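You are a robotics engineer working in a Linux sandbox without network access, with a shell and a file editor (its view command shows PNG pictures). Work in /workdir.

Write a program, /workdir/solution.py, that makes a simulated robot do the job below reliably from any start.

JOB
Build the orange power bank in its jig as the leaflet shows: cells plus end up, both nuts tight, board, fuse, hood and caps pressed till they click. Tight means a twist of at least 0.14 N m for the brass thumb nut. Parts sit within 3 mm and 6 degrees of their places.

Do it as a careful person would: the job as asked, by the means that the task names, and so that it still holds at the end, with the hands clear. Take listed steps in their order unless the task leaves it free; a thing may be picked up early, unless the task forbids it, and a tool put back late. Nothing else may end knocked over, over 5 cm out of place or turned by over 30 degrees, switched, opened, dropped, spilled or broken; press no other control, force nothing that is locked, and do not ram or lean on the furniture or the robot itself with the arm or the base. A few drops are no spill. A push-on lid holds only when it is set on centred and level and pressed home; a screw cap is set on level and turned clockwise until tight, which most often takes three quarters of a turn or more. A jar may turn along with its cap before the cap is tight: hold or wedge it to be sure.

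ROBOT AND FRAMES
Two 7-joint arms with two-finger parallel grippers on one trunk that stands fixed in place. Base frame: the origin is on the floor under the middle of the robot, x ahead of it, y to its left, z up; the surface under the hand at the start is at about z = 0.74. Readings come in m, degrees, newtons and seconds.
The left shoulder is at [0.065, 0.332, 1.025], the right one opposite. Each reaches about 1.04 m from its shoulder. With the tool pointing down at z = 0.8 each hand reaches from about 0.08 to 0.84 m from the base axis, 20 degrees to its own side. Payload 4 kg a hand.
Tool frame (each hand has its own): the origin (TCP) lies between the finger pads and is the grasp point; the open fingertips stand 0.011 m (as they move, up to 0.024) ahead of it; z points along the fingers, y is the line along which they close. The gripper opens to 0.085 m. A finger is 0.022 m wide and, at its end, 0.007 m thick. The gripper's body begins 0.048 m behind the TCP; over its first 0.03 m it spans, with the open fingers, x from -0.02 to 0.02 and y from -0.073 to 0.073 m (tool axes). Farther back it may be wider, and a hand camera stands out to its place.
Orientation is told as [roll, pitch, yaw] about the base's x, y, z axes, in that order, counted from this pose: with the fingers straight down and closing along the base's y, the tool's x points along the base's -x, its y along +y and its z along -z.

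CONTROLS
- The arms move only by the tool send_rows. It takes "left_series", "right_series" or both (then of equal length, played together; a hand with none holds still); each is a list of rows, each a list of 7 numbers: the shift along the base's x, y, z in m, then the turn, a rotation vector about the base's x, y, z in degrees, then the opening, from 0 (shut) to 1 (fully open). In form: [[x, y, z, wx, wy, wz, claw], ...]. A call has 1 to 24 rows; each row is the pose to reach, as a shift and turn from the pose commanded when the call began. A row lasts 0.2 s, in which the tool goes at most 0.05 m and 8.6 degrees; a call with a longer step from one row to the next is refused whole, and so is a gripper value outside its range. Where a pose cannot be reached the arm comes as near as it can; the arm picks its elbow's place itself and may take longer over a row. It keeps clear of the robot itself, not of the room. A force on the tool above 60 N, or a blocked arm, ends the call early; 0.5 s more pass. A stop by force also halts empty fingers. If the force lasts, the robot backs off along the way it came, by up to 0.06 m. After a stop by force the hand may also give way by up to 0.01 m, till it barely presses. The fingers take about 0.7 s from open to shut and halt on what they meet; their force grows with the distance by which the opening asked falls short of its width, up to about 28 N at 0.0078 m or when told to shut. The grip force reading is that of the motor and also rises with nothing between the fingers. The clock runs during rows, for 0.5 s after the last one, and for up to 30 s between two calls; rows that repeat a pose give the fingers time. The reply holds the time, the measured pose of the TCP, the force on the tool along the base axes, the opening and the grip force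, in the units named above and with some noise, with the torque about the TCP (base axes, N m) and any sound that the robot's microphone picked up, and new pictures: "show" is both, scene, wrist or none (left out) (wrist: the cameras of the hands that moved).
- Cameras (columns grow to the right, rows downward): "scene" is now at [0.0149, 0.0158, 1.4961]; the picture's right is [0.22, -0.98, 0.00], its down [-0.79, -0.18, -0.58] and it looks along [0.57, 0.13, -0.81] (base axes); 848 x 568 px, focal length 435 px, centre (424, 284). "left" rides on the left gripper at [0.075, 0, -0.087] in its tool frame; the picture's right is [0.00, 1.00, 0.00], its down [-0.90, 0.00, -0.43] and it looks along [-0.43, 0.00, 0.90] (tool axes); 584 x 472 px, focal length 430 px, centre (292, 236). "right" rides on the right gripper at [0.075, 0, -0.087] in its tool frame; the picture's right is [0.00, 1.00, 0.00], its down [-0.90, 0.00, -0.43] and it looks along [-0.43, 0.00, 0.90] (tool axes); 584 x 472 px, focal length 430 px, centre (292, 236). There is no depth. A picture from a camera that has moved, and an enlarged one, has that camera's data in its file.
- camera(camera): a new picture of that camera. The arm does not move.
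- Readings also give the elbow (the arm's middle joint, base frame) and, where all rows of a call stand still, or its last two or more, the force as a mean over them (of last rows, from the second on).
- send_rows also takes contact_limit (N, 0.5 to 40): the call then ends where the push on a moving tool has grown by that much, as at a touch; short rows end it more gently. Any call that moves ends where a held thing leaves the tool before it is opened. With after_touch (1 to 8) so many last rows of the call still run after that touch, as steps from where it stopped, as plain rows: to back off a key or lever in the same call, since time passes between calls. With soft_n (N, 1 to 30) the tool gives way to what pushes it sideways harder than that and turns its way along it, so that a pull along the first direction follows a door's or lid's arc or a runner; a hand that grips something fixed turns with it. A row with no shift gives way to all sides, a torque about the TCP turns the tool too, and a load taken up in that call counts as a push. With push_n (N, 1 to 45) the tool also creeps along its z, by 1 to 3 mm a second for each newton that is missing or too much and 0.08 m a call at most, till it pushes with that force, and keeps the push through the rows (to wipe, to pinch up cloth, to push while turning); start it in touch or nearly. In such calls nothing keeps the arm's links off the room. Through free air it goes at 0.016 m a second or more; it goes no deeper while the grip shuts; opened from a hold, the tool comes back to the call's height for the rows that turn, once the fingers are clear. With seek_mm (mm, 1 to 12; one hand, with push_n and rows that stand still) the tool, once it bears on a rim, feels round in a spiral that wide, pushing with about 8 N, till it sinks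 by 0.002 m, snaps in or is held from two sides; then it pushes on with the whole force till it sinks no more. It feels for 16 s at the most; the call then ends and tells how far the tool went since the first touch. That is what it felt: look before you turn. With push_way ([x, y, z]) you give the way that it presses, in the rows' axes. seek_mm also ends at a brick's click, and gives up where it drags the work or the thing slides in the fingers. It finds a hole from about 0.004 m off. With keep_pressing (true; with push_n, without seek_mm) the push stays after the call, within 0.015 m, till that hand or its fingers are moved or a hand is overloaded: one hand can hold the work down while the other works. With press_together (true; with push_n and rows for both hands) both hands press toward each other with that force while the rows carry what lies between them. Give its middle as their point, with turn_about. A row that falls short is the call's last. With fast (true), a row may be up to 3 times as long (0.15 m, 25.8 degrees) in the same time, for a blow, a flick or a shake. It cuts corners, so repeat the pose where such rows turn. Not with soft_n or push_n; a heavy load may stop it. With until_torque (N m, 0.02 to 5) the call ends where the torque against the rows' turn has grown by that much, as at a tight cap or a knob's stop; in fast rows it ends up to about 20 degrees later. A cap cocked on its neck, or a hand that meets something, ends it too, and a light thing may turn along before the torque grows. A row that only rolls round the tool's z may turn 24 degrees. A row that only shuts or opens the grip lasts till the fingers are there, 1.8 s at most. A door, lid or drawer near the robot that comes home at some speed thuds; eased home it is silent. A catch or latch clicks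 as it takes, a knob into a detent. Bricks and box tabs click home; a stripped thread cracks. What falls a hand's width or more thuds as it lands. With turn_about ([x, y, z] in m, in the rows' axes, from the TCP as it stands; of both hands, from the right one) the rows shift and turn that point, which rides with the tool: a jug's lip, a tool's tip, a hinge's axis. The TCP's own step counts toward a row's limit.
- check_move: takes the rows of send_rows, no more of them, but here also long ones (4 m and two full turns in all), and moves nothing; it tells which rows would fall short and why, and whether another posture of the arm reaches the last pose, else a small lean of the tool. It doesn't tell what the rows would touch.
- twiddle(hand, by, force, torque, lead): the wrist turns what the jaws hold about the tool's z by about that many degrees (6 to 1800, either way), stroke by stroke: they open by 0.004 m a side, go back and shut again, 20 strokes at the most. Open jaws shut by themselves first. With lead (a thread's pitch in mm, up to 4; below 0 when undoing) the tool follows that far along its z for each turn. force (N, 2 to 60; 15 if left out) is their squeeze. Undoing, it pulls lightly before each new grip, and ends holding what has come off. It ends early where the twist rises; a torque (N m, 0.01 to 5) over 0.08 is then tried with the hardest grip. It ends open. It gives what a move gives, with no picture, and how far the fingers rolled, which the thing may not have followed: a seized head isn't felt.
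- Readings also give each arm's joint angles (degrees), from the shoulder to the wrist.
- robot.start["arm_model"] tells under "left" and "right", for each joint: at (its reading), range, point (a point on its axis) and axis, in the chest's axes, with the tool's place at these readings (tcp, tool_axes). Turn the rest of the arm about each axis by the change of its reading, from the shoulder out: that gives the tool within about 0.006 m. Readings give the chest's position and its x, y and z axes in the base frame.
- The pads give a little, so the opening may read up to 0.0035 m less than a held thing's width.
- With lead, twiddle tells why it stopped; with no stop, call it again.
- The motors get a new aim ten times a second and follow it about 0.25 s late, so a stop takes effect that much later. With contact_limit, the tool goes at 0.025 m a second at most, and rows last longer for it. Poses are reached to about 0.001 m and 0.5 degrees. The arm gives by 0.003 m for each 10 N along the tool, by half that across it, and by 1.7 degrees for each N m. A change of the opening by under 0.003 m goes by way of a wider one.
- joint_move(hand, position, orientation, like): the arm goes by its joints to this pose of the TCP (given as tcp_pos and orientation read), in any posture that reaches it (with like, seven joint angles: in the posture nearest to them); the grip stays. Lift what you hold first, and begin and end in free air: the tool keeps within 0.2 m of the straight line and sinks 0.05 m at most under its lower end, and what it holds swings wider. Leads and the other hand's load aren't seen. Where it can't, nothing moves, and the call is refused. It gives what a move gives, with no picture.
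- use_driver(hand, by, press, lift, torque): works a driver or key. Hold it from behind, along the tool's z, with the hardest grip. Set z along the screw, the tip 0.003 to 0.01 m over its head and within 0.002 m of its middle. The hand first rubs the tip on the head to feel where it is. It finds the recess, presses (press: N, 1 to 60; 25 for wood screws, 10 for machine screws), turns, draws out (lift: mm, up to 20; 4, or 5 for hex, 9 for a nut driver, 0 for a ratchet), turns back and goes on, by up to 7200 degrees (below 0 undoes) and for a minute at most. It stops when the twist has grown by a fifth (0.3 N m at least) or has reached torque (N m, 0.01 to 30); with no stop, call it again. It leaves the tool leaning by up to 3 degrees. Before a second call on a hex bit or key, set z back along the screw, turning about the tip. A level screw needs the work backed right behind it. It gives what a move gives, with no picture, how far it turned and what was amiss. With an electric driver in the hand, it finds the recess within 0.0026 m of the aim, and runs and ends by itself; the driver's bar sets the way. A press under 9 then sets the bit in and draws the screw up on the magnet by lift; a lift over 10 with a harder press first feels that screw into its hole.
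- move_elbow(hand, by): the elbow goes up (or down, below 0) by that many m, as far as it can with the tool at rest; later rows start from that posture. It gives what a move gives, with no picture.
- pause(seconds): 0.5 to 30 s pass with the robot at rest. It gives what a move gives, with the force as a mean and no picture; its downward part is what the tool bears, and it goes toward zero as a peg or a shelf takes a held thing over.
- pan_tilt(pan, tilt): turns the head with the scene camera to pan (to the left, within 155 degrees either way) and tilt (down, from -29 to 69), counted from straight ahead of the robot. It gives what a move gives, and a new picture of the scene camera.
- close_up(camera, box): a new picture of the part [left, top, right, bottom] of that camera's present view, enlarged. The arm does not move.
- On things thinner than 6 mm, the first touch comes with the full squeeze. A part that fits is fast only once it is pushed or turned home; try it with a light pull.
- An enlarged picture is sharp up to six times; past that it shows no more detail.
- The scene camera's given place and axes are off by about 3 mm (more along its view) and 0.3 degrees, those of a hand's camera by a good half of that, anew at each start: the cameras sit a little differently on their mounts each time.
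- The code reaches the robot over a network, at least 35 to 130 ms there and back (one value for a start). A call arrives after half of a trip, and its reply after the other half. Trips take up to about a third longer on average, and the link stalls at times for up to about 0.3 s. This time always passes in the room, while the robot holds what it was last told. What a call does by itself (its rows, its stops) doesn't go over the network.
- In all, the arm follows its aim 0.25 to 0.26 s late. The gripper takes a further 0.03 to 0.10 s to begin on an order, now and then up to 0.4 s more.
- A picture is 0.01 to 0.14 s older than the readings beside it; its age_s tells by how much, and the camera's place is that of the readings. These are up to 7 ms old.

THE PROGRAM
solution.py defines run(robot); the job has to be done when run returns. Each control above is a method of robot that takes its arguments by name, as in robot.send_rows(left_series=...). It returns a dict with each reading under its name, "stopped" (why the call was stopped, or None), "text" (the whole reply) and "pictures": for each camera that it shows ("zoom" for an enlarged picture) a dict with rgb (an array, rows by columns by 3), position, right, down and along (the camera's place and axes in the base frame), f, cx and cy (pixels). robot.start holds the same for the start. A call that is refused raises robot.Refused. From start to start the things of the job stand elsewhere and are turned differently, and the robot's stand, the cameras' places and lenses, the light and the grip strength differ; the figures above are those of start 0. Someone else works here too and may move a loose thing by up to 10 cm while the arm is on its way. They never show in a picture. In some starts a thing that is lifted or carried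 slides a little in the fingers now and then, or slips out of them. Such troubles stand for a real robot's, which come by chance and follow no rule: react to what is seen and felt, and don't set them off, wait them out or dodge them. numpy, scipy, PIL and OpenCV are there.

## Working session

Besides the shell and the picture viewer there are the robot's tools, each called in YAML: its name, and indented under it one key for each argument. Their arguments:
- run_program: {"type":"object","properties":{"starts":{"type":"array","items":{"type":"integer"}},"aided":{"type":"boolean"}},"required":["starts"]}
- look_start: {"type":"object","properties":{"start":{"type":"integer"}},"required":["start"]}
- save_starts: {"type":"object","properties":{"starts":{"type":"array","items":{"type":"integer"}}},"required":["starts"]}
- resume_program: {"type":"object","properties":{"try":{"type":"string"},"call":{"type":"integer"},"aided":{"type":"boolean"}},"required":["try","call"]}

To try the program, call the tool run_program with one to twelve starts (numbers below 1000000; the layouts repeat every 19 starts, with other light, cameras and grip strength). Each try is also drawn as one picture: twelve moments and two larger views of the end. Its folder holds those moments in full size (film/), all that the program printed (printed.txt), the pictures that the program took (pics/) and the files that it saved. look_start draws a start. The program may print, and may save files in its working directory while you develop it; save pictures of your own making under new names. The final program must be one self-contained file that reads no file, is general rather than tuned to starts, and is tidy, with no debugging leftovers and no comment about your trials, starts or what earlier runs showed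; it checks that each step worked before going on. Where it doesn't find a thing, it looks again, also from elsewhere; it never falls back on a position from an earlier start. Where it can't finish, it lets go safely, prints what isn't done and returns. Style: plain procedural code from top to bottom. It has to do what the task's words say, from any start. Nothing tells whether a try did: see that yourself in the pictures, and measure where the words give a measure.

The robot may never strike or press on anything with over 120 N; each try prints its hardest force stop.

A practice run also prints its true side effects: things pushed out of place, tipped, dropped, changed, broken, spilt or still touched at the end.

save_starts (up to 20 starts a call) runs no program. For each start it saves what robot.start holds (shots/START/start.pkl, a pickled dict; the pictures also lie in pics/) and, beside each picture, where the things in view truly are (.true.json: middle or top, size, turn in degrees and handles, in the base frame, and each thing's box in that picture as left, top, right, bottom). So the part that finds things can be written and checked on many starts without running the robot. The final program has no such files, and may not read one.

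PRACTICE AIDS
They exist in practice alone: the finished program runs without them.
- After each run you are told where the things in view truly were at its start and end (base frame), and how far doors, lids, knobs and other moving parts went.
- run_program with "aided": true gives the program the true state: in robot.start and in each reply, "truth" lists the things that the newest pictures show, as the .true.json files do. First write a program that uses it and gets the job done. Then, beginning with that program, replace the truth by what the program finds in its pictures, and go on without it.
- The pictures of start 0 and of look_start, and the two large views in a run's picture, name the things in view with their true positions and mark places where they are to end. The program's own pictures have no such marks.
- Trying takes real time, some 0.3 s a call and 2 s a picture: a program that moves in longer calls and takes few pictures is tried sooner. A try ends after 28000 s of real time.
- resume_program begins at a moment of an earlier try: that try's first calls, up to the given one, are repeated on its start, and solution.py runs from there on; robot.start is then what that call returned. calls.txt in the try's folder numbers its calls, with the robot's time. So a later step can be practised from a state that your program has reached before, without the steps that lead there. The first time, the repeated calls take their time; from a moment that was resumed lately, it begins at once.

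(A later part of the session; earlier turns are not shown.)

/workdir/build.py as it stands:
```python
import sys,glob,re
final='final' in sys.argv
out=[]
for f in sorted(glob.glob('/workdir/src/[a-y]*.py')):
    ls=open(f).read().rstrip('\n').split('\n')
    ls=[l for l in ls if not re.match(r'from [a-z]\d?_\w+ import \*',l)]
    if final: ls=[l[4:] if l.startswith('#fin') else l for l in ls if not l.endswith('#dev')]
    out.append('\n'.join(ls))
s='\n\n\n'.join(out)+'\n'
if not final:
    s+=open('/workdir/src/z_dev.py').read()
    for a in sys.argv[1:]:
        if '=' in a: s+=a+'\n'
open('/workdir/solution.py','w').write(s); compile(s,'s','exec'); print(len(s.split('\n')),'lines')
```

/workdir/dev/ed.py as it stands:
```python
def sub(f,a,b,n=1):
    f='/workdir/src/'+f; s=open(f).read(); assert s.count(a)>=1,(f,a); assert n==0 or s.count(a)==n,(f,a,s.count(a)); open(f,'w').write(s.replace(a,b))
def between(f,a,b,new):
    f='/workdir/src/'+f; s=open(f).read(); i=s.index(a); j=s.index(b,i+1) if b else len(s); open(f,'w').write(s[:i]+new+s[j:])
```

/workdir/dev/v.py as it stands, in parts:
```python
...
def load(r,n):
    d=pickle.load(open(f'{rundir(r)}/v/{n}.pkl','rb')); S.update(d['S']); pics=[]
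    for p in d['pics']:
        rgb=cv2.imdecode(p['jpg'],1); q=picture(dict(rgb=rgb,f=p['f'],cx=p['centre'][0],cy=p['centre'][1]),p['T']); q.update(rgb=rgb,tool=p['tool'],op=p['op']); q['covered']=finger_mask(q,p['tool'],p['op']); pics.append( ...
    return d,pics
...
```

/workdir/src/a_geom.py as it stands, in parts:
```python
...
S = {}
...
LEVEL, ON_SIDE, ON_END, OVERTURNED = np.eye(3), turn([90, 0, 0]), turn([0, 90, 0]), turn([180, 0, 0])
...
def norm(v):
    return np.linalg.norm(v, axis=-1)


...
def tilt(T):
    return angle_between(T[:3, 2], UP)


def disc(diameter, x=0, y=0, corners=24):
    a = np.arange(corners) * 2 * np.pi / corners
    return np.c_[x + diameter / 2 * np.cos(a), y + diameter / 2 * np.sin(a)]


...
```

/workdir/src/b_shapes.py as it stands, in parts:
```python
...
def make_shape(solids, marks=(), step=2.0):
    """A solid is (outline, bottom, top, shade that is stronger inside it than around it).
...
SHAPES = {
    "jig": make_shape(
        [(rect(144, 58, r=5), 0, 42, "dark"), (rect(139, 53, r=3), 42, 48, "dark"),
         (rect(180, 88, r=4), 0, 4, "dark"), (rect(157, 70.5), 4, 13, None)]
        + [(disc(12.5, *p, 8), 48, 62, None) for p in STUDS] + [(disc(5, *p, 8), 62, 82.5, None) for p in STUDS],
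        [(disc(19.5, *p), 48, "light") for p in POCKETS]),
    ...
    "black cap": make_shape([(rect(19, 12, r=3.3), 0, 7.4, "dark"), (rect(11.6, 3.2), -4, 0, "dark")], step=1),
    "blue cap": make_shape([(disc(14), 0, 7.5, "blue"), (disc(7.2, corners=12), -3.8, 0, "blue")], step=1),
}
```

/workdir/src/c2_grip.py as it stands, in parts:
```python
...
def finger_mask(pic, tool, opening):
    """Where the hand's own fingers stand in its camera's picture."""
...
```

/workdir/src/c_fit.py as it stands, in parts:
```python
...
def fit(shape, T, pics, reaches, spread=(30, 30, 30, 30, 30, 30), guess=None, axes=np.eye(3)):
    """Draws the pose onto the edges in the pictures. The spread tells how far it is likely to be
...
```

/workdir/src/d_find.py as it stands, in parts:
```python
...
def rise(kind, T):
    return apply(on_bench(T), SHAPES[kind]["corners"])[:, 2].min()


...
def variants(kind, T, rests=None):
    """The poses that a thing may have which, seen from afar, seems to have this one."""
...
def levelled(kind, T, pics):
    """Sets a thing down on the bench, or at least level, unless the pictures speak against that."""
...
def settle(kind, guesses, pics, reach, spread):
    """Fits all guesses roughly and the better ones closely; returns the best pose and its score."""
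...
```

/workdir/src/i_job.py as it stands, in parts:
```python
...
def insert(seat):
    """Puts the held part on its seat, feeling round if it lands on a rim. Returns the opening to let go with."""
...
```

```bash
cd /workdir/dev; sed -n 1,14p v.py | cut -c1-200; cat > r1.py <<'E'
import sys,glob,pickle,re; sys.path.insert(0,'../src')
from g_survey import *
import d_find
from multiprocessing import Pool
cv2.setNumThreads(1)
cases=[]
for f in sorted(glob.glob('../runs/0[2-5]*/log.txt')):
    for l in open(f,errors='ignore'):
        m=re.search(r'inspect v(\d+) blue cap',l)
        if m: cases.append((f[:-7]+f'v/{m[1]}.pkl',l.strip()))
OLD=SHAPES['blue cap']
NEW=make_shape(OLD['solids'],[(disc(7.2, corners=12), 3.8, "any", OVERTURNED)],step=1)
def unpack(p):
    rgb=cv2.imdecode(p['jpg'],1); q=dict(p); q['log']=cv2.GaussianBlur(np.log(rgb+np.float32(12)),(0,0),0.8); q['covered']=np.zeros(rgb.shape[:2],bool); q['covered']=finger_mask(q,p['tool'],p['op']); return q
def one(c):
    try: d=pickle.load(open(c[0],'rb'))
    except Exception: return None
    S.update(d['S']); pics=[unpack(p) for p in d['pics']]; T=d['items'][0][1]; out=[]
    for sh in (OLD,NEW):
        SHAPES['blue cap']=sh
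        G=variants('blue cap',T); r=[]
        for sel in (lambda t:t<5, lambda t:t>175, lambda t:5<=t<=175):
            P,s=settle('blue cap',[g for g in G if sel(tilt(g))],pics,4,(8,8,8,20,20,20)); r.append((s,tilt(P),rise('blue cap',P)))
        out.append(r)
    return c[0][8:-4],tilt(T),out
with Pool(8) as p: R=[r for r in p.map(one,cases) if r]
print(len(R))
for n,t,out in R:
    b=[max(o) for o in out]
    if t>120 or b[0][1]>120 or b[1][1]>120 or abs(b[0][1]-b[1][1])>15:
        print(n,f'{t:.0f}',' || '.join(' '.join(f'{s:.2f}/{a:.0f}/{h:.1f}' for s,a,h in o) for o in out))
E
time python r1.py
```

```text
import sys,pickle,glob; sys.path[:0]=['/workdir/src','/workdir/dev']
from t import *
from i_job import *
def rundir(r):
    return r if '/' in r else sorted(glob.glob(f'/workdir/runs/*_start{r}' if '_' not in r else f'/workdir/runs/{r.replace("_","_start")}'))[-1]
def load(r,n):
    d=pickle.load(open(f'{rundir(r)}/v/{n}.pkl','rb')); S.update(d['S']); pics=[]
    for p in d['pics']:
        rgb=cv2.imdecode(p['jpg'],1); q=picture(dict(rgb=rgb,f=p['f'],cx=p['centre'][0],cy=p['centre'][1]),p['T']); q.update(rgb=rgb,tool=p['tool'],op=p['op']); q['covered']=finger_mask(q,p['tool'],p[
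    return d,pics
if __name__=='__main__':
    ims=[]; a=sys.argv[1:]; raw_='raw' in a; a=[x for x in a if x!='raw']
    for x in a:
        r,ns=x.split(':')
106
034_start50/v/67 16 0.63/16/0.1 0.69/178/2.9 0.65/36/-0.5 || 0.63/16/0.1 0.24/169/5.5 0.63/35/-0.7
040_start60/v/75 15 0.62/15/0.2 0.52/165/3.6 0.62/37/-0.5 || 0.63/16/0.2 0.25/175/6.1 0.61/17/0.1
044_start75/v/76 2 0.61/16/0.1 0.65/178/2.8 0.65/36/-0.6 || 0.61/16/0.1 0.32/157/0.9 0.61/31/-0.7
044_start79/v/67 178 0.62/16/0.0 0.52/165/3.5 0.62/38/-0.7 || 0.62/16/0.0 0.32/157/2.2 0.60/36/-0.9
044_start79/v/70 38 0.60/15/0.1 0.52/164/3.3 0.61/37/-0.7 || 0.61/16/0.1 0.26/168/5.2 0.59/30/-0.9
044_start85/v/74 179 0.63/16/0.4 0.52/164/3.9 0.67/36/-0.1 || 0.63/16/0.4 0.32/161/2.6 0.65/35/-0.3
044_start91/v/85 36 0.61/16/0.3 0.50/164/3.6 0.62/36/-0.3 || 0.61/16/0.4 0.33/158/2.5 0.60/32/-0.4
059_start123/v/98 178 0.62/16/-0.2 0.53/164/3.3 0.65/36/-0.9 || 0.63/16/-0.2 0.30/161/2.5 0.62/35/-1.1
059_start124/v/71 178 0.62/15/0.2 0.68/179/3.0 0.64/37/-0.4 || 0.62/15/0.2 0.32/158/2.5 0.62/35/-0.7
059_start124/v/74 37 0.63/16/-0.3 0.53/164/3.1 0.64/37/-0.9 || 0.62/16/-0.3 0.25/175/5.2 0.47/47/-0.1
real	0m22.040s
user	0m42.353s
sys	0m0.710s
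```

```bash
cd /workdir/dev; nproc; python - <<'E'
s=open('r1.py').read()
s=s[:s.index('OLD=')]+'''
STEM=(disc(7.2, corners=12), -3.8, 0, "blue"); SM=(disc(7.2, corners=12), 3.8, "any", OVERTURNED)
V={'old':SHAPES['blue cap']}
for h,d,m in ((6.5,12.4,0),(6.5,12.4,1),(5.5,12.4,1),(6,12,1),(6,12.8,1),(4.5,12.6,1)):
    V[h,d,m]=make_shape([(disc(14),0,h,"blue"),(disc(d),h,7.5,"blue"),STEM],[SM]+[(disc(d),7.5,"any")]*m,step=1)
'''+s[s.index('def unpack'):s.index('    for sh in')]+'''    for sh in V.values():
        SHAPES['blue cap']=sh
        P,s=settle('blue cap',variants('blue cap',T),pics,4,(8,8,8,20,20,20)); out.append((s,tilt(P),rise('blue cap',P)))
    return c[0][8:-4],tilt(T),out
with Pool(4) as p: R=[r for r in p.map(one,cases) if r]
A=np.array([r[2] for r in R]); up=np.median(A[:,:,1],1)<25
for i,k in enumerate(V): print(k,up.sum(),'score',A[up,i,0].mean().round(2),A[up,i,0].min().round(2),'tilt',np.percentile(A[up,i,1],[50,90,100]).round(1),'rise',np.median(A[up,i,2]).round(2),'| others',A[~up,i,0].mean().round(2))
for r,u in zip(R,up):
    if not u: print(r[0],' '.join(f'{s:.2f}/{a:.0f}' for s,a,h in r[2]))
'''
open('r2.py','w').write(s)
E
time python r2.py | head -34
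```

```text
2
old 81 score 0.75 0.58 tilt [  1.3  36.2 178.7] rise -0.73 | others 0.52
(6.5, 12.4, 0) 81 score 0.56 0.48 tilt [ 6.3 21.7 24.4] rise 0.2 | others 0.48
(6.5, 12.4, 1) 81 score 0.55 0.45 tilt [ 2.2  4.6 19.5] rise 0.4 | others 0.48
(5.5, 12.4, 1) 81 score 0.58 0.49 tilt [1.6 3.  3.9] rise 0.95 | others 0.42
(6, 12, 1) 81 score 0.51 0.42 tilt [ 2.6 17.1 18.3] rise 0.73 | others 0.45
(6, 12.8, 1) 81 score 0.63 0.53 tilt [4.  5.5 7. ] rise 0.33 | others 0.43
(4.5, 12.6, 1) 81 score 0.6 0.51 tilt [3.2 6.1 9.6] rise 0.73 | others 0.41
038_start27/v/59 0.54/90 0.50/89 0.48/88 0.44/85 0.45/88 0.46/85 0.44/85
038_start27/v/61 0.56/87 0.52/94 0.52/94 0.46/93 0.49/94 0.49/93 0.45/87
038_start27/v/63 0.56/91 0.50/90 0.50/91 0.47/91 0.49/90 0.48/92 0.45/91
038_start27/v/65 0.54/90 0.49/89 0.46/88 0.42/85 0.45/88 0.44/85 0.42/85
038_start27/v/67 0.51/90 0.47/89 0.45/90 0.39/94 0.42/92 0.40/90 0.38/33
038_start27/v/69 0.52/90 0.48/89 0.48/91 0.40/95 0.47/90 0.42/94 0.41/91
038_start27/v/71 0.52/88 0.47/85 0.46/86 0.43/85 0.45/85 0.44/86 0.41/85
038_start27/v/73 0.53/90 0.49/89 0.48/91 0.41/95 0.47/90 0.42/93 0.40/91
038_start27/v/75 0.54/89 0.48/89 0.48/89 0.43/96 0.46/93 0.44/94 0.41/88
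038_start27/v/77 0.53/90 0.48/89 0.48/89 0.43/96 0.45/93 0.44/93 0.39/32
038_start27/v/79 0.55/90 0.49/90 0.49/90 0.39/15 0.47/92 0.45/92 0.40/32
038_start27/v/81 0.55/89 0.49/89 0.49/89 0.42/96 0.45/91 0.43/92 0.42/88
038_start27/v/83 0.55/90 0.50/89 0.50/89 0.44/93 0.47/91 0.46/92 0.42/89
038_start27/v/85 0.55/89 0.49/90 0.49/90 0.42/108 0.44/105 0.42/105 0.43/89
038_start27/v/87 0.56/90 0.50/89 0.50/89 0.42/93 0.45/91 0.46/91 0.41/87
038_start27/v/89 0.52/90 0.50/95 0.50/95 0.42/105 0.48/98 0.45/98 0.40/39
038_start27/v/91 0.52/90 0.47/92 0.45/92 0.41/91 0.43/92 0.43/92 0.40/91
038_start27/v/93 0.51/89 0.47/87 0.47/88 0.42/86 0.42/86 0.41/87 0.41/87
038_start27/v/95 0.54/86 0.50/87 0.50/87 0.45/86 0.47/86 0.47/86 0.44/86
040_start65/v/81 0.37/103 0.44/91 0.44/91 0.36/26 0.39/98 0.36/104 0.37/27
040_start65/v/83 0.51/88 0.47/89 0.47/89 0.39/92 0.43/97 0.42/96 0.36/24
044_start91/v/89 0.47/96 0.42/95 0.42/95 0.36/92 0.39/98 0.38/96 0.37/93
044_start91/v/91 0.54/89 0.49/90 0.49/90 0.44/90 0.41/106 0.38/28 0.43/88
059_start122/v/69 0.48/95 0.45/95 0.45/95 0.41/107 0.43/104 0.42/104 0.37/94
059_start122/v/71 0.55/90 0.50/89 0.48/88 0.43/85 0.45/88 0.45/86 0.43/85
real	1m45.221s
user	3m25.454s
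sys	0m0.673s
```

```bash
cd /workdir/dev; python - <<'E'
s=open('r2.py').read()
a=s.index('for h,d,m in'); b=s.index('def unpack')
s=s[:a]+'''for d,z in ((0,0),(12,7.5),(12.4,7.5),(12,8.2),(12.4,8.2),(11.6,8.5)):
    V[d,z]=make_shape([(disc(14),0,7.5,"blue"),STEM],[SM]+[(disc(d),z,"any")]*(d>0),step=1)
'''+s[b:]
s=s[:s.index('for r,u in zip')]+"print('side tilts off by >20:',(abs(A[~up,:,1]-90)>20).sum(0),'median err',np.median(abs(A[~up,:,1]-90),0).round(1),'upright off >12',(A[up,:,1]>12).sum(0))"
open('r3.py','w').write(s)
E
time python r3.py
```

```text
old 81 score 0.75 0.58 tilt [  1.3  36.2 178.7] rise -0.73 | others 0.52
(0, 0) 81 score 0.74 0.58 tilt [ 1.2 15.8 35. ] rise -0.72 | others 0.49
(12, 7.5) 81 score 0.62 0.44 tilt [ 1.8 16.3 18.7] rise -0.38 | others 0.47
(12.4, 7.5) 81 score 0.61 0.45 tilt [ 3.6  4.1 16.5] rise -0.6 | others 0.48
(12, 8.2) 81 score 0.65 0.46 tilt [ 0.6  1.8 19.4] rise -0.56 | others 0.48
(12.4, 8.2) 81 score 0.65 0.47 tilt [ 1.8  2.7 34.5] rise -0.56 | others 0.48
(11.6, 8.5) 81 score 0.62 0.49 tilt [ 1.5 18.4 19.4] rise -0.62 | others 0.47
side tilts off by >20: [0 0 0 0 0 0 0] median err [0.6 0.5 1.6 1.6 1.  1.  1.1] upright off >12 [14 14 13  2  6  1 14]
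real	1m23.090s
user	2m41.632s
sys	0m0.735s
```

```bash
cd /workdir/dev; cat > r4.py <<'E'
import sys,glob,pickle,re; sys.path.insert(0,'../src')
from g_survey import *
from multiprocessing import Pool
cv2.setNumThreads(1)
cases=[]
for f in sorted(glob.glob('../runs/0[45]*/log.txt')):
    first=True
    for l in open(f,errors='ignore'):
        m=re.search(r'(inspect|hover|held) v(\d+) blue cap',l) or first and re.search(r'(stock) v(\d+) .*blue cap \[',l)
        if m: cases.append((f[:-7]+f'v/{m[2]}.pkl',m[1])); first=first and m[1]!='stock'
STEM=(disc(7.2, corners=12), -3.8, 0, "blue"); SM=(disc(7.2, corners=12), 3.8, "any", OVERTURNED)
V=[SHAPES['blue cap'],make_shape([(disc(14),0,7.5,"blue"),STEM],[SM,(disc(12.3),8.2,"any")],step=1)]
def unpack(p):
    rgb=cv2.imdecode(p['jpg'],1); q=dict(p); q['log']=cv2.GaussianBlur(np.log(rgb+np.float32(12)),(0,0),0.8); q['covered']=np.zeros(rgb.shape[:2],bool); q['covered']=finger_mask(q,p['tool'],p['op']); return q
def one(c):
    try: d=pickle.load(open(c[0],'rb'))
    except Exception: return None
    S.update(d['S']); pics=[unpack(p) for p in d['pics']]; T=dict(d['items'])['blue cap']; out=[]
    for sh in V:
        SHAPES['blue cap']=sh
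        if c[1] in('stock','inspect'): P,s=settle('blue cap',variants('blue cap',T,2 if c[1]=='stock' else None),pics,4,(8,8,8,20,20,20)); P=levelled('blue cap',P,pics)
        else: P,s=fit(sh,T,pics,(1,0.7,0.5) if c[1]=='held' else [1.2],(1,1,0.3,2,2,2))
        out.append((s,tilt(P),*P[:3,3]))
    return c[1],out
with Pool(2) as p: R=[r for r in p.map(one,cases) if r]
np.set_printoptions(precision=2,suppress=True)
for w in ('stock','inspect','hover','held'):
    A=np.array([r[1] for r in R if r[0]==w])
    print(w,len(A),'old',np.percentile(A[:,0,0],[0,10,50]),'new',np.percentile(A[:,1,0],[0,10,50]),'shift',np.percentile(norm(A[:,0,2:]-A[:,1,2:]),[50,90]),'odd tilts',((A[:,:,1]>8)&(abs(A[:,:,1]-90)>20)).sum(0))
E
time python r4.py; grep -n "score" ../src/d_find.py | sed -n 4,20p | cut -c1-170
```

```text
stock 48 old [0.42 0.46 0.56] new [0.4  0.45 0.53] shift [0.13 3.17] odd tilts [3 0]
inspect 45 old [0.37 0.54 0.72] new [0.42 0.49 0.64] shift [0.08 2.22] odd tilts [10  0]
hover 45 old [0.5  0.59 0.76] new [0.36 0.49 0.65] shift [0.09 0.12] odd tilts [7 7]
held 44 old [0.35 0.43 0.56] new [0.3  0.46 0.56] shift [0.09 0.15] odd tilts [6 7]
180:    """Fits all guesses roughly and the better ones closely; returns the best pose and its score."""
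223:        T, score = settle(kind, guesses, views, 4 if kind in SMALL + ROUND else 12, spread)
225:        found.append(dict(kind=kind, T=T, score=score * 0.6 ** doubts * (0.7 if len(views) < 2 else 1), fixed=kind in FIXTURES))
226:        S.setdefault("dbg", []).append((kind, T, score, match(kind, T, views)))  #dev
231:    for new in sorted(found, key=lambda thing: -thing["score"]):
233:        if new["score"] > least and missing(new["kind"]) and not any(taken):
real	0m43.192s
user	1m16.397s
sys	0m0.831s
```

```bash
cd /workdir/dev; cat > /tmp/e92.py <<'E'
from ed import *
sub('b_shapes.py','''(disc(7.2, corners=12), -3.8, 0, "blue")], step=1),''','''(disc(7.2, corners=12), -3.8, 0, "blue")],
                           [(disc(12.3), 8.2, "any"), (disc(7.2, corners=12), 3.8, "any", OVERTURNED)], 1),''')
E
PYTHONPATH=. python /tmp/e92.py; cd ..; python build.py final; cp solution.py /tmp/final_4.py; grep -n "def make_shape" solution.py; grep -c "dev_\|#dev\|#fin" solution.py; awk 'length>128' solution.py | wc -l; python -c "import solution; print(len(solution.SHAPES['blue cap']['point']))"; diff /tmp/final_3.py solution.py | grep -c '^[<>]'
```

```text
1700 lines
96:def make_shape(solids, marks=(), step=2.0):
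0
0
456
38
```

run_program:
  starts: [132,133,134,135,136,137,138,139,140,141,142,143]

```text
start 132: the program ran to its end; ended at 1371 s after 964 calls; force stops 0; side effects: none; picture: runs/060_start132/film.png
truly, at the start (base frame, m): teal cell middle [0.686, 0.39, 0.775], turned -130.0 degrees; teal cell middle [0.686, 0.35, 0.775], turned -93.0 degrees; teal cell middle [0.686, 0.31, 0.775], turned -56.0 degrees; teal cell middle [0.686, 0.27, 0.775], turned -19.0 degrees; teal cell middle [0.644, 0.39, 0.775], turned 18.0 degrees; teal cell middle [0.644, 0.35, 0.775], turned 55.0 degrees; teal cell middle [0.644, 0.31, 0.775], turned 92.0 degrees; teal cell middle [0.644, 0.27, 0.775], turned 129.0 degrees; white cell spacer middle [0.441, 0.033, 0.746], turned -71.0 degrees; red contact plate middle [0.33, 0.289, 0.748], turned 113.0 degrees; brass thumb nut middle [0.664, 0.106, 0.745], turned -106.0 degrees; brass thumb nut middle [0.628, 0.215, 0.745], turned 116.0 degrees; blue control board middle [0.57, 0.365, 0.757], turned -86.0 degrees; yellow fuse middle [0.333, -0.026, 0.743], turned 124.0 degrees; orange hood middle [0.673, -0.051, 0.771], turned 140.0 degrees; blue button cap middle [0.545, -0.128, 0.746], turned 79.0 degrees
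truly, at the end (base frame, m): blue control board middle [0.54, 0.155, 0.831], turned -90.0 degrees; orange hood middle [0.54, 0.155, 0.814], turned -90.0 degrees; blue button cap middle [0.532, 0.155, 0.847], turned 76.0 degrees; black dust cap middle [0.532, 0.179, 0.847], turned 90.0 degrees; black dust cap middle [0.532, 0.131, 0.847], turned -90.0 degrees; red press pad middle [0.54, -0.29, 0.744], turned 0.0 degrees; black cell case middle [0.54, 0.155, 0.783], turned -90.0 degrees; blue phone body middle [0.54, -0.62, 0.744], turned 0.0 degrees; red press pad middle [0.54, -0.203, 0.744], turned 0.0 degrees
The power bank is built.

start 133: the program ran to its end; ended at 1439 s after 989 calls; force stops 0; side effects: none; picture: runs/060_start133/film.png
truly, at the start (base frame, m): teal cell middle [0.686, 0.39, 0.775], turned -130.0 degrees; teal cell middle [0.686, 0.35, 0.775], turned -93.0 degrees; teal cell middle [0.686, 0.31, 0.775], turned -56.0 degrees; teal cell middle [0.686, 0.27, 0.775], turned -19.0 degrees; teal cell middle [0.63, 0.439, 0.772], turned 158.0 degrees; teal cell middle [0.644, 0.35, 0.775], turned 55.0 degrees; teal cell middle [0.644, 0.31, 0.775], turned 92.0 degrees; teal cell middle [0.644, 0.27, 0.775], turned 129.0 degrees; white cell spacer middle [0.451, -0.019, 0.746], turned -84.0 degrees; red contact plate middle [0.399, 0.218, 0.748], turned -175.0 degrees; brass thumb nut middle [0.738, 0.125, 0.745], turned 82.0 degrees; brass thumb nut middle [0.642, -0.118, 0.745], turned -170.0 degrees; blue control board middle [0.564, 0.338, 0.757], turned -79.0 degrees; yellow fuse middle [0.477, -0.097, 0.743], turned -20.0 degrees; orange hood middle [0.682, -0.002, 0.771], turned -86.0 degrees; blue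 button cap middle [0.654, 0.14, 0.746], turned -62.0 degrees
truly, at the end (base frame, m): white cell spacer middle [0.54, 0.154, 0.807], turned -89.0 degrees; brass thumb nut middle [0.549, 0.212, 0.82], turned -140.0 degrees; blue control board middle [0.54, 0.154, 0.831], turned -90.0 degrees; yellow fuse middle [0.551, 0.153, 0.833], turned -90.0 degrees; orange hood middle [0.54, 0.155, 0.814], turned -90.0 degrees; blue button cap middle [0.532, 0.154, 0.847], turned -3.0 degrees; black dust cap middle [0.532, 0.178, 0.847], turned -90.0 degrees; black dust cap middle [0.532, 0.13, 0.847], turned -90.0 degrees; red press pad middle [0.54, -0.29, 0.744], turned 0.0 degrees; black cell case middle [0.54, 0.155, 0.783], turned -90.0 degrees; blue phone body middle [0.54, -0.62, 0.744], turned 0.0 degrees; red press pad middle [0.54, -0.203, 0.744], turned 0.0 degrees
The power bank is built.

start 134: the program ran to its end; ended at 1413 s after 973 calls; force stops 0; side effects: none; picture: runs/060_start134/film.png
truly, at the start (base frame, m): teal cell middle [0.736, 0.44, 0.775], turned -130.0 degrees; teal cell middle [0.736, 0.4, 0.775], turned -93.0 degrees; teal cell middle [0.736, 0.36, 0.775], turned -56.0 degrees; teal cell middle [0.736, 0.32, 0.775], turned -19.0 degrees; teal cell middle [0.474, 0.344, 0.772], turned -76.0 degrees; teal cell middle [0.694, 0.4, 0.775], turned 55.0 degrees; teal cell middle [0.694, 0.36, 0.775], turned 92.0 degrees; teal cell middle [0.694, 0.32, 0.775], turned 129.0 degrees; white cell spacer middle [0.509, 0.02, 0.746], turned -91.0 degrees; red contact plate middle [0.47, 0.175, 0.748], turned -35.0 degrees; brass thumb nut middle [0.705, 0.088, 0.745], turned -146.0 degrees; brass thumb nut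 middle [0.738, 0.25, 0.745], turned -131.0 degrees; blue control board middle [0.622, 0.371, 0.757], turned -95.0 degrees; yellow fuse middle [0.569, -0.029, 0.743], turned -104.0 degrees; orange hood middle [0.691, -0.026, 0.771], turned -102.0 degrees; blue button cap middle [0.663, 0.099, 0.746], turned -171.0 degrees
truly, at the end (base frame, m): white cell spacer middle [0.59, 0.205, 0.807], turned -90.0 degrees; brass thumb nut middle [0.599, 0.262, 0.82], turned 177.0 degrees; blue control board middle [0.591, 0.205, 0.831], turned -90.0 degrees; yellow fuse middle [0.602, 0.205, 0.833], turned -91.0 degrees; orange hood middle [0.59, 0.205, 0.814], turned -90.0 degrees; blue button cap middle [0.582, 0.205, 0.847], turned -117.0 degrees; black dust cap middle [0.582, 0.229, 0.847], turned -90.0 degrees; black dust cap middle [0.582, 0.181, 0.847], turned 90.0 degrees; black cell case middle [0.59, 0.205, 0.783], turned -90.0 degrees; blue phone body middle [0.59, -0.57, 0.744], turned 0.0 degrees; red press pad middle [0.59, -0.24, 0.744], turned 0.0 degrees
The power bank is built.

start 135: the program ran to its end; ended at 1577 s after 1044 calls; force stops 0; side effects: none; picture: runs/060_start135/film.png
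truly, at the start (base frame, m): teal cell middle [0.736, 0.44, 0.775], turned -130.0 degrees; teal cell middle [0.736, 0.4, 0.775], turned -93.0 degrees; teal cell middle [0.736, 0.36, 0.775], turned -56.0 degrees; teal cell middle [0.736, 0.32, 0.775], turned -19.0 degrees; teal cell middle [0.694, 0.44, 0.775], turned 18.0 degrees; teal cell middle [0.694, 0.4, 0.775], turned 55.0 degrees; teal cell middle [0.694, 0.36, 0.775], turned 92.0 degrees; teal cell middle [0.694, 0.32, 0.775], turned 129.0 degrees; white cell spacer middle [0.516, -0.027, 0.746], turned -86.0 degrees; red contact plate middle [0.46, 0.144, 0.748], turned 66.0 degrees; brass thumb nut middle [0.728, 0.211, 0.745], turned -127.0 degrees; brass thumb nut middle [0.653, 0.266, 0.745], turned -68.0 degrees; blue control board middle [0.493, 0.317, 0.748], turned -97.0 degrees; yellow fuse middle [0.507, -0.137, 0.743], turned 49.0 degrees; orange hood middle [0.725, 0.05, 0.771], turned 94.0 degrees; blue button cap middle [0.689, 0.161, 0.746], turned 140.0 degrees
truly, at the end (base frame, m): white cell spacer middle [0.59, 0.205, 0.807], turned -90.0 degrees; blue control board middle [0.59, 0.205, 0.831], turned -91.0 degrees; yellow fuse middle [0.601, 0.204, 0.833], turned 90.0 degrees; orange hood middle [0.59, 0.205, 0.814], turned -90.0 degrees; blue button cap middle [0.582, 0.205, 0.847], turned 77.0 degrees; black dust cap middle [0.582, 0.229, 0.847], turned -90.0 degrees; black dust cap middle [0.582, 0.181, 0.847], turned 90.0 degrees; black cell case middle [0.59, 0.205, 0.783], turned -90.0 degrees; blue phone body middle [0.59, -0.57, 0.744], turned 0.0 degrees; red press pad middle [0.59, -0.24, 0.744], turned 0.0 degrees
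The power bank is built.

start 136: the program ran to its end; ended at 1481 s after 1043 calls; force stops 0; side effects: none; picture: runs/060_start136/film.png
truly, at the start (base frame, m): teal cell middle [0.686, 0.39, 0.775], turned -130.0 degrees; teal cell middle [0.686, 0.35, 0.775], turned -93.0 degrees; teal cell middle [0.686, 0.31, 0.775], turned -56.0 degrees; teal cell middle [0.686, 0.27, 0.775], turned -19.0 degrees; teal cell middle [0.644, 0.39, 0.775], turned 18.0 degrees; teal cell middle [0.644, 0.35, 0.775], turned 55.0 degrees; teal cell middle [0.644, 0.31, 0.775], turned 92.0 degrees; teal cell middle [0.644, 0.27, 0.775], turned 129.0 degrees; white cell spacer middle [0.427, -0.062, 0.746], turned -92.0 degrees; red contact plate middle [0.358, 0.198, 0.748], turned 41.0 degrees; brass thumb nut middle [0.654, 0.166, 0.745], turned 124.0 degrees; brass thumb nut middle [0.502, -0.06, 0.745], turned 178.0 degrees; blue control board middle [0.578, 0.344, 0.757], turned -95.0 degrees; yellow fuse middle [0.667, -0.103, 0.743], turned 174.0 degrees; orange hood middle [0.671, -0.027, 0.771], turned 165.0 degrees; blue button cap middle [0.623, 0.071, 0.746], turned 136.0 degrees
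truly, at the end (base frame, m): brass thumb nut middle [0.549, 0.212, 0.82], turned 161.0 degrees; blue control board middle [0.54, 0.154, 0.831], turned -90.0 degrees; yellow fuse middle [0.551, 0.154, 0.833], turned -90.0 degrees; orange hood middle [0.54, 0.155, 0.814], turned -90.0 degrees; blue button cap middle [0.532, 0.155, 0.847], turned -164.0 degrees; black dust cap middle [0.532, 0.179, 0.847], turned 90.0 degrees; black dust cap middle [0.532, 0.131, 0.847], turned 90.0 degrees; red press pad middle [0.54, -0.29, 0.744], turned 0.0 degrees; black cell case middle [0.54, 0.155, 0.783], turned -90.0 degrees; blue phone body middle [0.54, -0.62, 0.744], turned 0.0 degrees; red press pad middle [0.54, -0.203, 0.744], turned 0.0 degrees
Trouble: the black cap sits askew in the fingers.
The power bank is built.

start 137: the program ran to its end; ended at 1553 s after 1034 calls; force stops 0; side effects: none; picture: runs/060_start137/film.png
truly, at the start (base frame, m): teal cell middle [0.686, 0.39, 0.775], turned -130.0 degrees; teal cell middle [0.686, 0.35, 0.775], turned -93.0 degrees; teal cell middle [0.686, 0.31, 0.775], turned -56.0 degrees; teal cell middle [0.686, 0.27, 0.775], turned -19.0 degrees; teal cell middle [0.644, 0.39, 0.775], turned 18.0 degrees; teal cell middle [0.644, 0.35, 0.775], turned 55.0 degrees; teal cell middle [0.644, 0.31, 0.775], turned 92.0 degrees; teal cell middle [0.644, 0.27, 0.775], turned 129.0 degrees; white cell spacer middle [0.463, -0.026, 0.746], turned -57.0 degrees; red contact plate middle [0.387, 0.164, 0.748], turned 120.0 degrees; brass thumb nut middle [0.663, 0.109, 0.745], turned 15.0 degrees; brass thumb nut middle [0.556, -0.016, 0.745], turned -80.0 degrees; blue control board middle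 [0.564, 0.344, 0.757], turned -91.0 degrees; yellow fuse middle [0.481, -0.135, 0.743], turned -167.0 degrees; orange hood middle [0.683, -0.038, 0.771], turned 77.0 degrees; blue button cap middle [0.613, 0.199, 0.746], turned 40.0 degrees
truly, at the end (base frame, m): white cell spacer middle [0.54, 0.155, 0.807], turned -90.0 degrees; red contact plate middle [0.54, 0.154, 0.821], turned -89.0 degrees; brass thumb nut middle [0.549, 0.098, 0.82], turned -66.0 degrees; brass thumb nut middle [0.549, 0.212, 0.82], turned -36.0 degrees; blue control board middle [0.54, 0.154, 0.831], turned -90.0 degrees; orange hood middle [0.54, 0.155, 0.814], turned -90.0 degrees; blue button cap middle [0.532, 0.155, 0.847], turned -48.0 degrees; black dust cap middle [0.532, 0.131, 0.847], turned 90.0 degrees; black dust cap middle [0.532, 0.179, 0.847], turned 90.0 degrees; red press pad middle [0.54, -0.29, 0.744], turned 0.0 degrees; black cell case middle [0.54, 0.155, 0.783], turned -90.0 degrees; blue phone body middle [0.54, -0.62, 0.744], turned 0.0 degrees; red press pad middle [0.54, -0.203, 0.744], turned 0.0 degrees
Trouble: the fingers did not get hold of the nut.
Trouble: the left arm finds no way.
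The power bank is built.

start 138: the program ran to its end; ended at 1346 s after 946 calls; force stops 0; side effects: none; picture: runs/060_start138/film.png
truly, at the start (base frame, m): teal cell middle [0.736, 0.39, 0.775], turned -130.0 degrees; teal cell middle [0.736, 0.35, 0.775], turned -93.0 degrees; teal cell middle [0.736, 0.31, 0.775], turned -56.0 degrees; teal cell middle [0.736, 0.27, 0.775], turned -19.0 degrees; teal cell middle [0.694, 0.39, 0.775], turned 18.0 degrees; teal cell middle [0.694, 0.35, 0.775], turned 55.0 degrees; teal cell middle [0.694, 0.31, 0.775], turned 92.0 degrees; teal cell middle [0.694, 0.27, 0.775], turned 129.0 degrees; white cell spacer middle [0.457, 0.045, 0.746], turned -55.0 degrees; red contact plate middle [0.432, 0.308, 0.748], turned -75.0 degrees; brass thumb nut middle [0.585, 0.01, 0.745], turned 64.0 degrees; brass thumb nut middle [0.728, 0.155, 0.745], turned -56.0 degrees; blue control board middle [0.627, 0.309, 0.756], turned -83.0 degrees; yellow fuse middle [0.541, -0.148, 0.743], turned 51.0 degrees; orange hood middle [0.686, -0.021, 0.771], turned -90.0 degrees; blue button cap middle [0.683, 0.107, 0.746], turned -39.0 degrees
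truly, at the end (base frame, m): blue control board middle [0.59, 0.154, 0.831], turned -89.0 degrees; yellow fuse middle [0.601, 0.155, 0.833], turned -90.0 degrees; orange hood middle [0.59, 0.155, 0.814], turned -90.0 degrees; blue button cap middle [0.582, 0.155, 0.847], turned 46.0 degrees; black dust cap middle [0.582, 0.179, 0.847], turned -90.0 degrees; black dust cap middle [0.582, 0.131, 0.847], turned -90.0 degrees; red press pad middle [0.59, -0.29, 0.744], turned 0.0 degrees; black cell case middle [0.59, 0.155, 0.783], turned -90.0 degrees; blue phone body middle [0.59, -0.62, 0.744], turned 0.0 degrees
The power bank is built.

start 139: the program ran to its end; ended at 1347 s after 964 calls; force stops 0; side effects: none; picture: runs/060_start139/film.png
truly, at the start (base frame, m): teal cell middle [0.686, 0.39, 0.775], turned -130.0 degrees; teal cell middle [0.686, 0.35, 0.775], turned -93.0 degrees; teal cell middle [0.686, 0.31, 0.775], turned -56.0 degrees; teal cell middle [0.686, 0.27, 0.775], turned -19.0 degrees; teal cell middle [0.644, 0.39, 0.775], turned 18.0 degrees; teal cell middle [0.644, 0.35, 0.775], turned 55.0 degrees; teal cell middle [0.644, 0.31, 0.775], turned 92.0 degrees; teal cell middle [0.644, 0.27, 0.775], turned 129.0 degrees; white cell spacer middle [0.406, -0.021, 0.746], turned -109.0 degrees; red contact plate middle [0.48, 0.396, 0.755], turned 64.0 degrees; brass thumb nut middle [0.636, 0.178, 0.745], turned 15.0 degrees; blue control board middle [0.57, 0.339, 0.757], turned -87.0 degrees; yellow fuse middle [0.491, -0.066, 0.743], turned 70.0 degrees; orange hood middle [0.655, 0.02, 0.771], turned 106.0 degrees; blue button cap middle [0.624, 0.127, 0.746], turned 12.0 degrees; black dust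 cap middle [0.556, 0.042, 0.746], turned -50.0 degrees
truly, at the end (base frame, m): teal cell middle [0.529, 0.119, 0.78], turned -41.0 degrees; teal cell middle [0.552, 0.119, 0.78], turned 31.0 degrees; white cell spacer middle [0.54, 0.155, 0.807], turned -89.0 degrees; blue control board middle [0.54, 0.154, 0.831], turned -90.0 degrees; yellow fuse middle [0.551, 0.155, 0.833], turned 90.0 degrees; orange hood middle [0.54, 0.155, 0.814], turned -90.0 degrees; blue button cap middle [0.532, 0.155, 0.847], turned 104.0 degrees; black dust cap middle [0.532, 0.131, 0.847], turned -90.0 degrees; black dust cap middle [0.532, 0.179, 0.847], turned -90.0 degrees; red press pad middle [0.54, -0.29, 0.744], turned 0.0 degrees; black cell case middle [0.54, 0.155, 0.783], turned -90.0 degrees; blue phone body middle [0.54, -0.62, 0.744], turned 0.0 degrees; red press pad middle [0.54, -0.203, 0.744], turned 0.0 degrees
Trouble: the fingers did not get hold of the spacer.
The power bank is built.

start 140: the program ran to its end; ended at 1440 s after 1041 calls; force stops 0; side effects: none; picture: runs/060_start140/film.png
truly, at the start (base frame, m): teal cell middle [0.736, 0.49, 0.775], turned -130.0 degrees; teal cell middle [0.736, 0.45, 0.775], turned -93.0 degrees; teal cell middle [0.736, 0.41, 0.775], turned -56.0 degrees; teal cell middle [0.736, 0.37, 0.775], turned -19.0 degrees; teal cell middle [0.595, 0.532, 0.772], turned 61.0 degrees; teal cell middle [0.694, 0.45, 0.775], turned 55.0 degrees; teal cell middle [0.694, 0.41, 0.775], turned 92.0 degrees; teal cell middle [0.694, 0.37, 0.775], turned 129.0 degrees; white cell spacer middle [0.433, 0.165, 0.746], turned -62.0 degrees; red contact plate middle [0.408, 0.374, 0.748],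 turned -7.0 degrees; brass thumb nut middle [0.686, 0.288, 0.745], turned 65.0 degrees; brass thumb nut middle [0.666, 0.162, 0.745], turned 140.0 degrees; blue control board middle [0.629, 0.426, 0.757], turned -87.0 degrees; yellow fuse middle [0.646, 0.236, 0.743], turned -74.0 degrees; orange hood middle [0.743, 0.151, 0.771], turned -78.0 degrees; blue button cap middle [0.609, -0.072, 0.754], turned 18.0 degrees
truly, at the end (base frame, m): brass thumb nut middle [0.599, 0.198, 0.82], turned 98.0 degrees; blue control board middle [0.591, 0.254, 0.831], turned -90.0 degrees; orange hood middle [0.59, 0.255, 0.814], turned -90.0 degrees; blue button cap middle [0.582, 0.255, 0.847], turned 5.0 degrees; black dust cap middle [0.583, 0.279, 0.847], turned -90.0 degrees; black dust cap middle [0.582, 0.231, 0.847], turned -90.0 degrees; blue phone body middle [0.59, -0.52, 0.744], turned 0.0 degrees; black cell case middle [0.59, 0.255, 0.783], turned -90.0 degrees; white touch screen middle [0.59, -0.607, 0.75], turned 0.0 degrees
The power bank is built.

start 141: the program ran to its end; ended at 1510 s after 1040 calls; force stops 0; side effects: none; picture: runs/060_start141/film.png
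truly, at the start (base frame, m): teal cell middle [0.686, 0.39, 0.775], turned -130.0 degrees; teal cell middle [0.686, 0.35, 0.775], turned -93.0 degrees; teal cell middle [0.686, 0.31, 0.775], turned -56.0 degrees; teal cell middle [0.686, 0.27, 0.775], turned -19.0 degrees; teal cell middle [0.644, 0.39, 0.775], turned 18.0 degrees; teal cell middle [0.644, 0.35, 0.775], turned 55.0 degrees; teal cell middle [0.644, 0.31, 0.775], turned 92.0 degrees; teal cell middle [0.644, 0.27, 0.775], turned 129.0 degrees; white cell spacer middle [0.442, -0.059, 0.746], turned -67.0 degrees; red contact plate middle [0.398, 0.164, 0.748], turned -102.0 degrees; brass thumb nut middle [0.589, -0.139, 0.745], turned 175.0 degrees; brass thumb nut middle [0.638, -0.152, 0.745], turned -67.0 degrees; blue control board middle [0.551, 0.392, 0.754], turned -90.0 degrees; yellow fuse middle [0.527, -0.018, 0.743], turned -59.0 degrees; orange hood middle [0.675, -0.046, 0.771], turned 165.0 degrees; blue button cap middle [0.572, 0.056, 0.747], turned 5.0 degrees
truly, at the end (base frame, m): white cell spacer middle [0.54, 0.155, 0.807], turned -90.0 degrees; brass thumb nut middle [0.549, 0.098, 0.82], turned -70.0 degrees; brass thumb nut middle [0.549, 0.212, 0.82], turned 24.0 degrees; blue control board middle [0.541, 0.154, 0.831], turned -90.0 degrees; yellow fuse middle [0.552, 0.154, 0.833], turned -90.0 degrees; orange hood middle [0.54, 0.155, 0.814], turned -90.0 degrees; blue button cap middle [0.532, 0.155, 0.847], turned 20.0 degrees; black dust cap middle [0.532, 0.131, 0.847], turned -90.0 degrees; black dust cap middle [0.532, 0.179, 0.847], turned -90.0 degrees; red press pad middle [0.54, -0.29, 0.744], turned 0.0 degrees; black cell case middle [0.54, 0.155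, 0.783], turned -90.0 degrees; blue phone body middle [0.54, -0.62, 0.744], turned 0.0 degrees; red press pad middle [0.54, -0.203, 0.744], turned 0.0 degrees
The power bank is built.

start 142: the program ran to its end; ended at 1645 s after 1081 calls; force stops 0; side effects: none; picture: runs/060_start142/film.png
truly, at the start (base frame, m): teal cell middle [0.686, 0.49, 0.775], turned -130.0 degrees; teal cell middle [0.686, 0.45, 0.775], turned -93.0 degrees; teal cell middle [0.686, 0.41, 0.775], turned -56.0 degrees; teal cell middle [0.686, 0.37, 0.775], turned -19.0 degrees; teal cell middle [0.644, 0.49, 0.775], turned 18.0 degrees; teal cell middle [0.644, 0.45, 0.775], turned 55.0 degrees; teal cell middle [0.644, 0.41, 0.775], turned 92.0 degrees; teal cell middle [0.644, 0.37, 0.775], turned 129.0 degrees; white cell spacer middle [0.43, 0.075, 0.746], turned -79.0 degrees; red contact plate middle [0.4, 0.268, 0.748], turned 15.0 degrees; brass thumb nut middle [0.68, 0.048, 0.745], turned -109.0 degrees; brass thumb nut middle [0.66, -0.037, 0.745], turned 23.0 degrees; blue control board middle [0.548, 0.489, 0.754], turned -87.0 degrees; yellow fuse middle [0.627, 0.24, 0.743], turned -112.0 degrees; orange hood middle [0.675, 0.152, 0.771], turned -2.0 degrees; blue button cap middle [0.523, -0.028, 0.746], turned -167.0 degrees
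truly, at the end (base frame, m): white cell spacer middle [0.541, 0.254, 0.807], turned -90.0 degrees; red contact plate middle [0.541, 0.254, 0.821], turned -90.0 degrees; brass thumb nut middle [0.549, 0.198, 0.82], turned -133.0 degrees; brass thumb nut middle [0.549, 0.312, 0.82], turned 92.0 degrees; blue control board middle [0.541, 0.254, 0.831], turned -90.0 degrees; yellow fuse middle [0.552, 0.254, 0.833], turned -90.0 degrees; orange hood middle [0.54, 0.255, 0.814], turned -90.0 degrees; blue button cap middle [0.532, 0.254, 0.847], turned 178.0 degrees; black dust cap middle [0.532, 0.278, 0.847], turned -90.0 degrees; black dust cap middle [0.532, 0.23, 0.847], turned -90.0 degrees; black cell case middle [0.54, 0.255, 0.783], turned -90.0 degrees; blue phone body middle [0.54, -0.52, 0.744], turned 0.0 degrees; white touch screen middle [0.54, -0.607, 0.75], turned 0.0 degrees; red press pad middle [0.54, -0.19, 0.744], turned 0.0 degrees
Trouble: the fingers did not get hold of the fuse.
The power bank is built.

start 143: the program ran to its end; ended at 1507 s after 1037 calls; force stops 0; side effects: none; picture: runs/060_start143/film.png
truly, at the start (base frame, m): teal cell middle [0.686, 0.39, 0.775], turned -130.0 degrees; teal cell middle [0.686, 0.35, 0.775], turned -93.0 degrees; teal cell middle [0.686, 0.31, 0.775], turned -56.0 degrees; teal cell middle [0.686, 0.27, 0.775], turned -19.0 degrees; teal cell middle [0.569, 0.434, 0.772], turned 110.0 degrees; teal cell middle [0.644, 0.35, 0.775], turned 55.0 degrees; teal cell middle [0.644, 0.31, 0.775], turned 92.0 degrees; teal cell middle [0.644, 0.27, 0.775], turned 129.0 degrees; white cell spacer middle [0.409, 0.085, 0.746], turned -55.0 degrees; red contact plate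 middle [0.411, 0.313, 0.748], turned 99.0 degrees; brass thumb nut middle [0.719, 0.219, 0.745], turned 29.0 degrees; brass thumb nut middle [0.742, -0.107, 0.745], turned -157.0 degrees; blue control board middle [0.572, 0.325, 0.757], turned -89.0 degrees; yellow fuse middle [0.63, 0.178, 0.743], turned 33.0 degrees; orange hood middle [0.694, 0.032, 0.771], turned -123.0 degrees; blue button cap middle [0.497, 0.019, 0.746], turned 154.0 degrees
truly, at the end (base frame, m): teal cell middle [0.552, 0.118, 0.78], turned -123.0 degrees; teal cell middle [0.552, 0.166, 0.78], turned -127.0 degrees; teal cell middle [0.528, 0.166, 0.78], turned -61.0 degrees; teal cell middle [0.528, 0.118, 0.78], turned -66.0 degrees; teal cell middle [0.552, 0.191, 0.78], turned 82.0 degrees; teal cell middle [0.552, 0.143, 0.78], turned 39.0 degrees; teal cell middle [0.528, 0.142, 0.78], turned 83.0 degrees; teal cell middle [0.528, 0.19, 0.78], turned 149.0 degrees; brass thumb nut middle [0.549, 0.212, 0.82], turned -27.0 degrees; blue control board middle [0.54, 0.154, 0.831], turned -90.0 degrees; yellow fuse middle [0.551, 0.154, 0.833], turned 90.0 degrees; orange hood middle [0.54, 0.155, 0.814], turned -90.0 degrees; blue button cap middle [0.532, 0.155, 0.847], turned -135.0 degrees; black dust cap middle [0.532, 0.179, 0.847], turned -90.0 degrees; black dust cap middle [0.532, 0.131, 0.847], turned 90.0 degrees; red press pad middle [0.54, -0.29, 0.744], turned 0.0 degrees
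Trouble: the cell slipped out of the left hand.
The power bank is built.
```

```bash
cd /workdir; cmp solution.py runs/060_start143/solution.py && echo same; grep -n "open(\|pickle\|truth\|^import\|^from" solution.py; python - <<'E'
from PIL import Image, ImageDraw
import glob
W=Image.new('RGB',(4*330,3*220))
for i,s in enumerate(range(132,144)):
    im=Image.open(sorted(glob.glob(f'runs/060_start{s}/film/*.png'))[-1]).convert('RGB'); w,h=im.size
    im=im.crop((int(.3*w),int(.2*h),int(.72*w),int(.62*h))).resize((330,220)); ImageDraw.Draw(im).text((4,4),str(s),fill='yellow'); W.paste(im,(330*(i%4),220*(i//4)))
W.save('/tmp/a.png')
E
```

```text
same
7:from collections import namedtuple
8:from contextlib import suppress
9:from functools import lru_cache
10:from itertools import islice, product
12:import cv2
13:import numpy as np
14:from scipy.optimize import least_squares
15:from scipy.spatial.distance import cdist
16:from scipy.spatial.transform import Rotation
```

View /tmp/a.png

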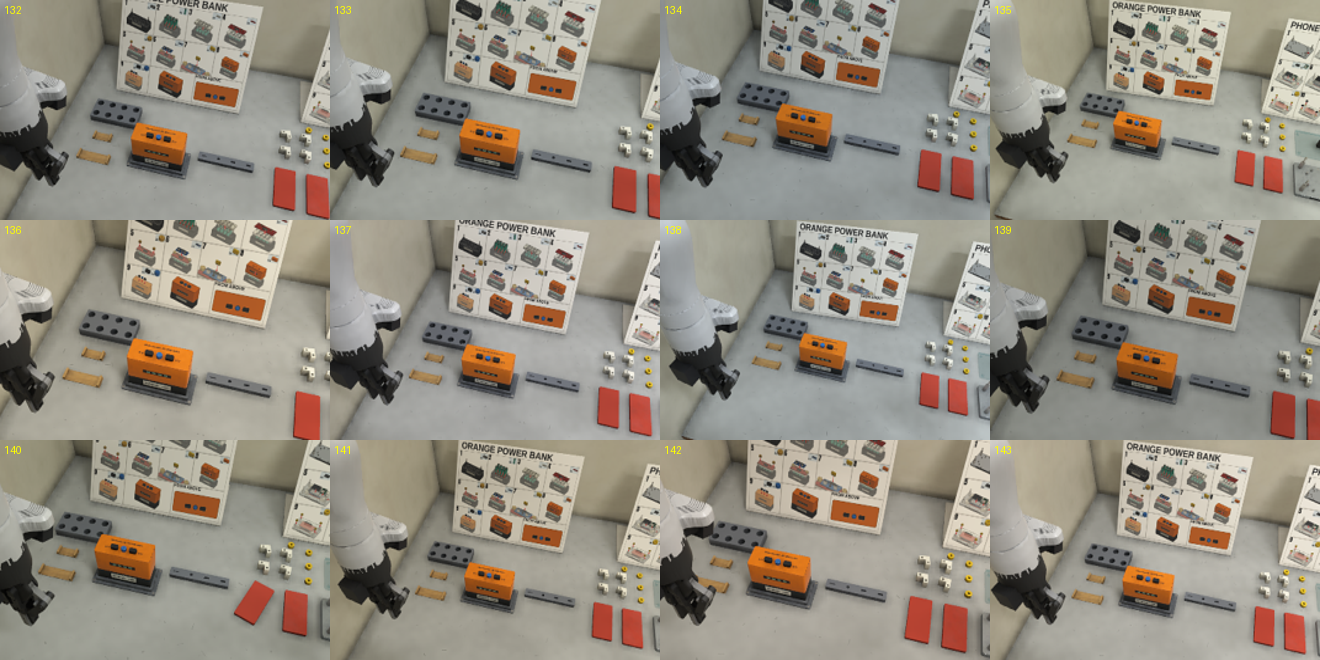

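```bash
cd /workdir; python - <<'E'
from PIL import Image
import glob
fs=sorted(glob.glob('runs/060_start140/film/*.png')); print(fs[0],fs[1],fs[-1])
W=Image.new('RGB',(990,220))
for i,f in enumerate((fs[0],fs[1],fs[-1])):
    im=Image.open(f).convert('RGB'); w,h=im.size
    W.paste(im.crop((int(.3*w),int(.2*h),int(.72*w),int(.62*h))).resize((330,220)),(330*i,0))
W.save('/tmp/a.png')
E
```

```text
runs/060_start140/film/00_0s.png runs/060_start140/film/01_41s.png runs/060_start140/film/11_1440s.png
```

View /tmp/a.png

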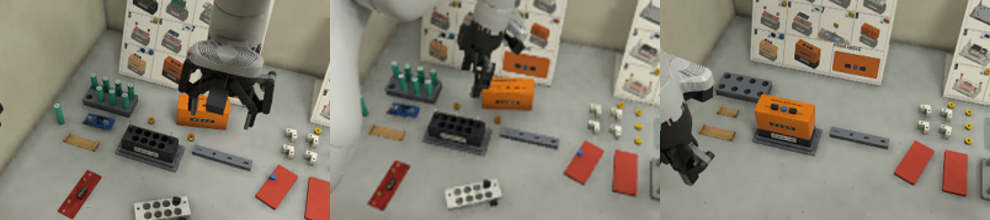

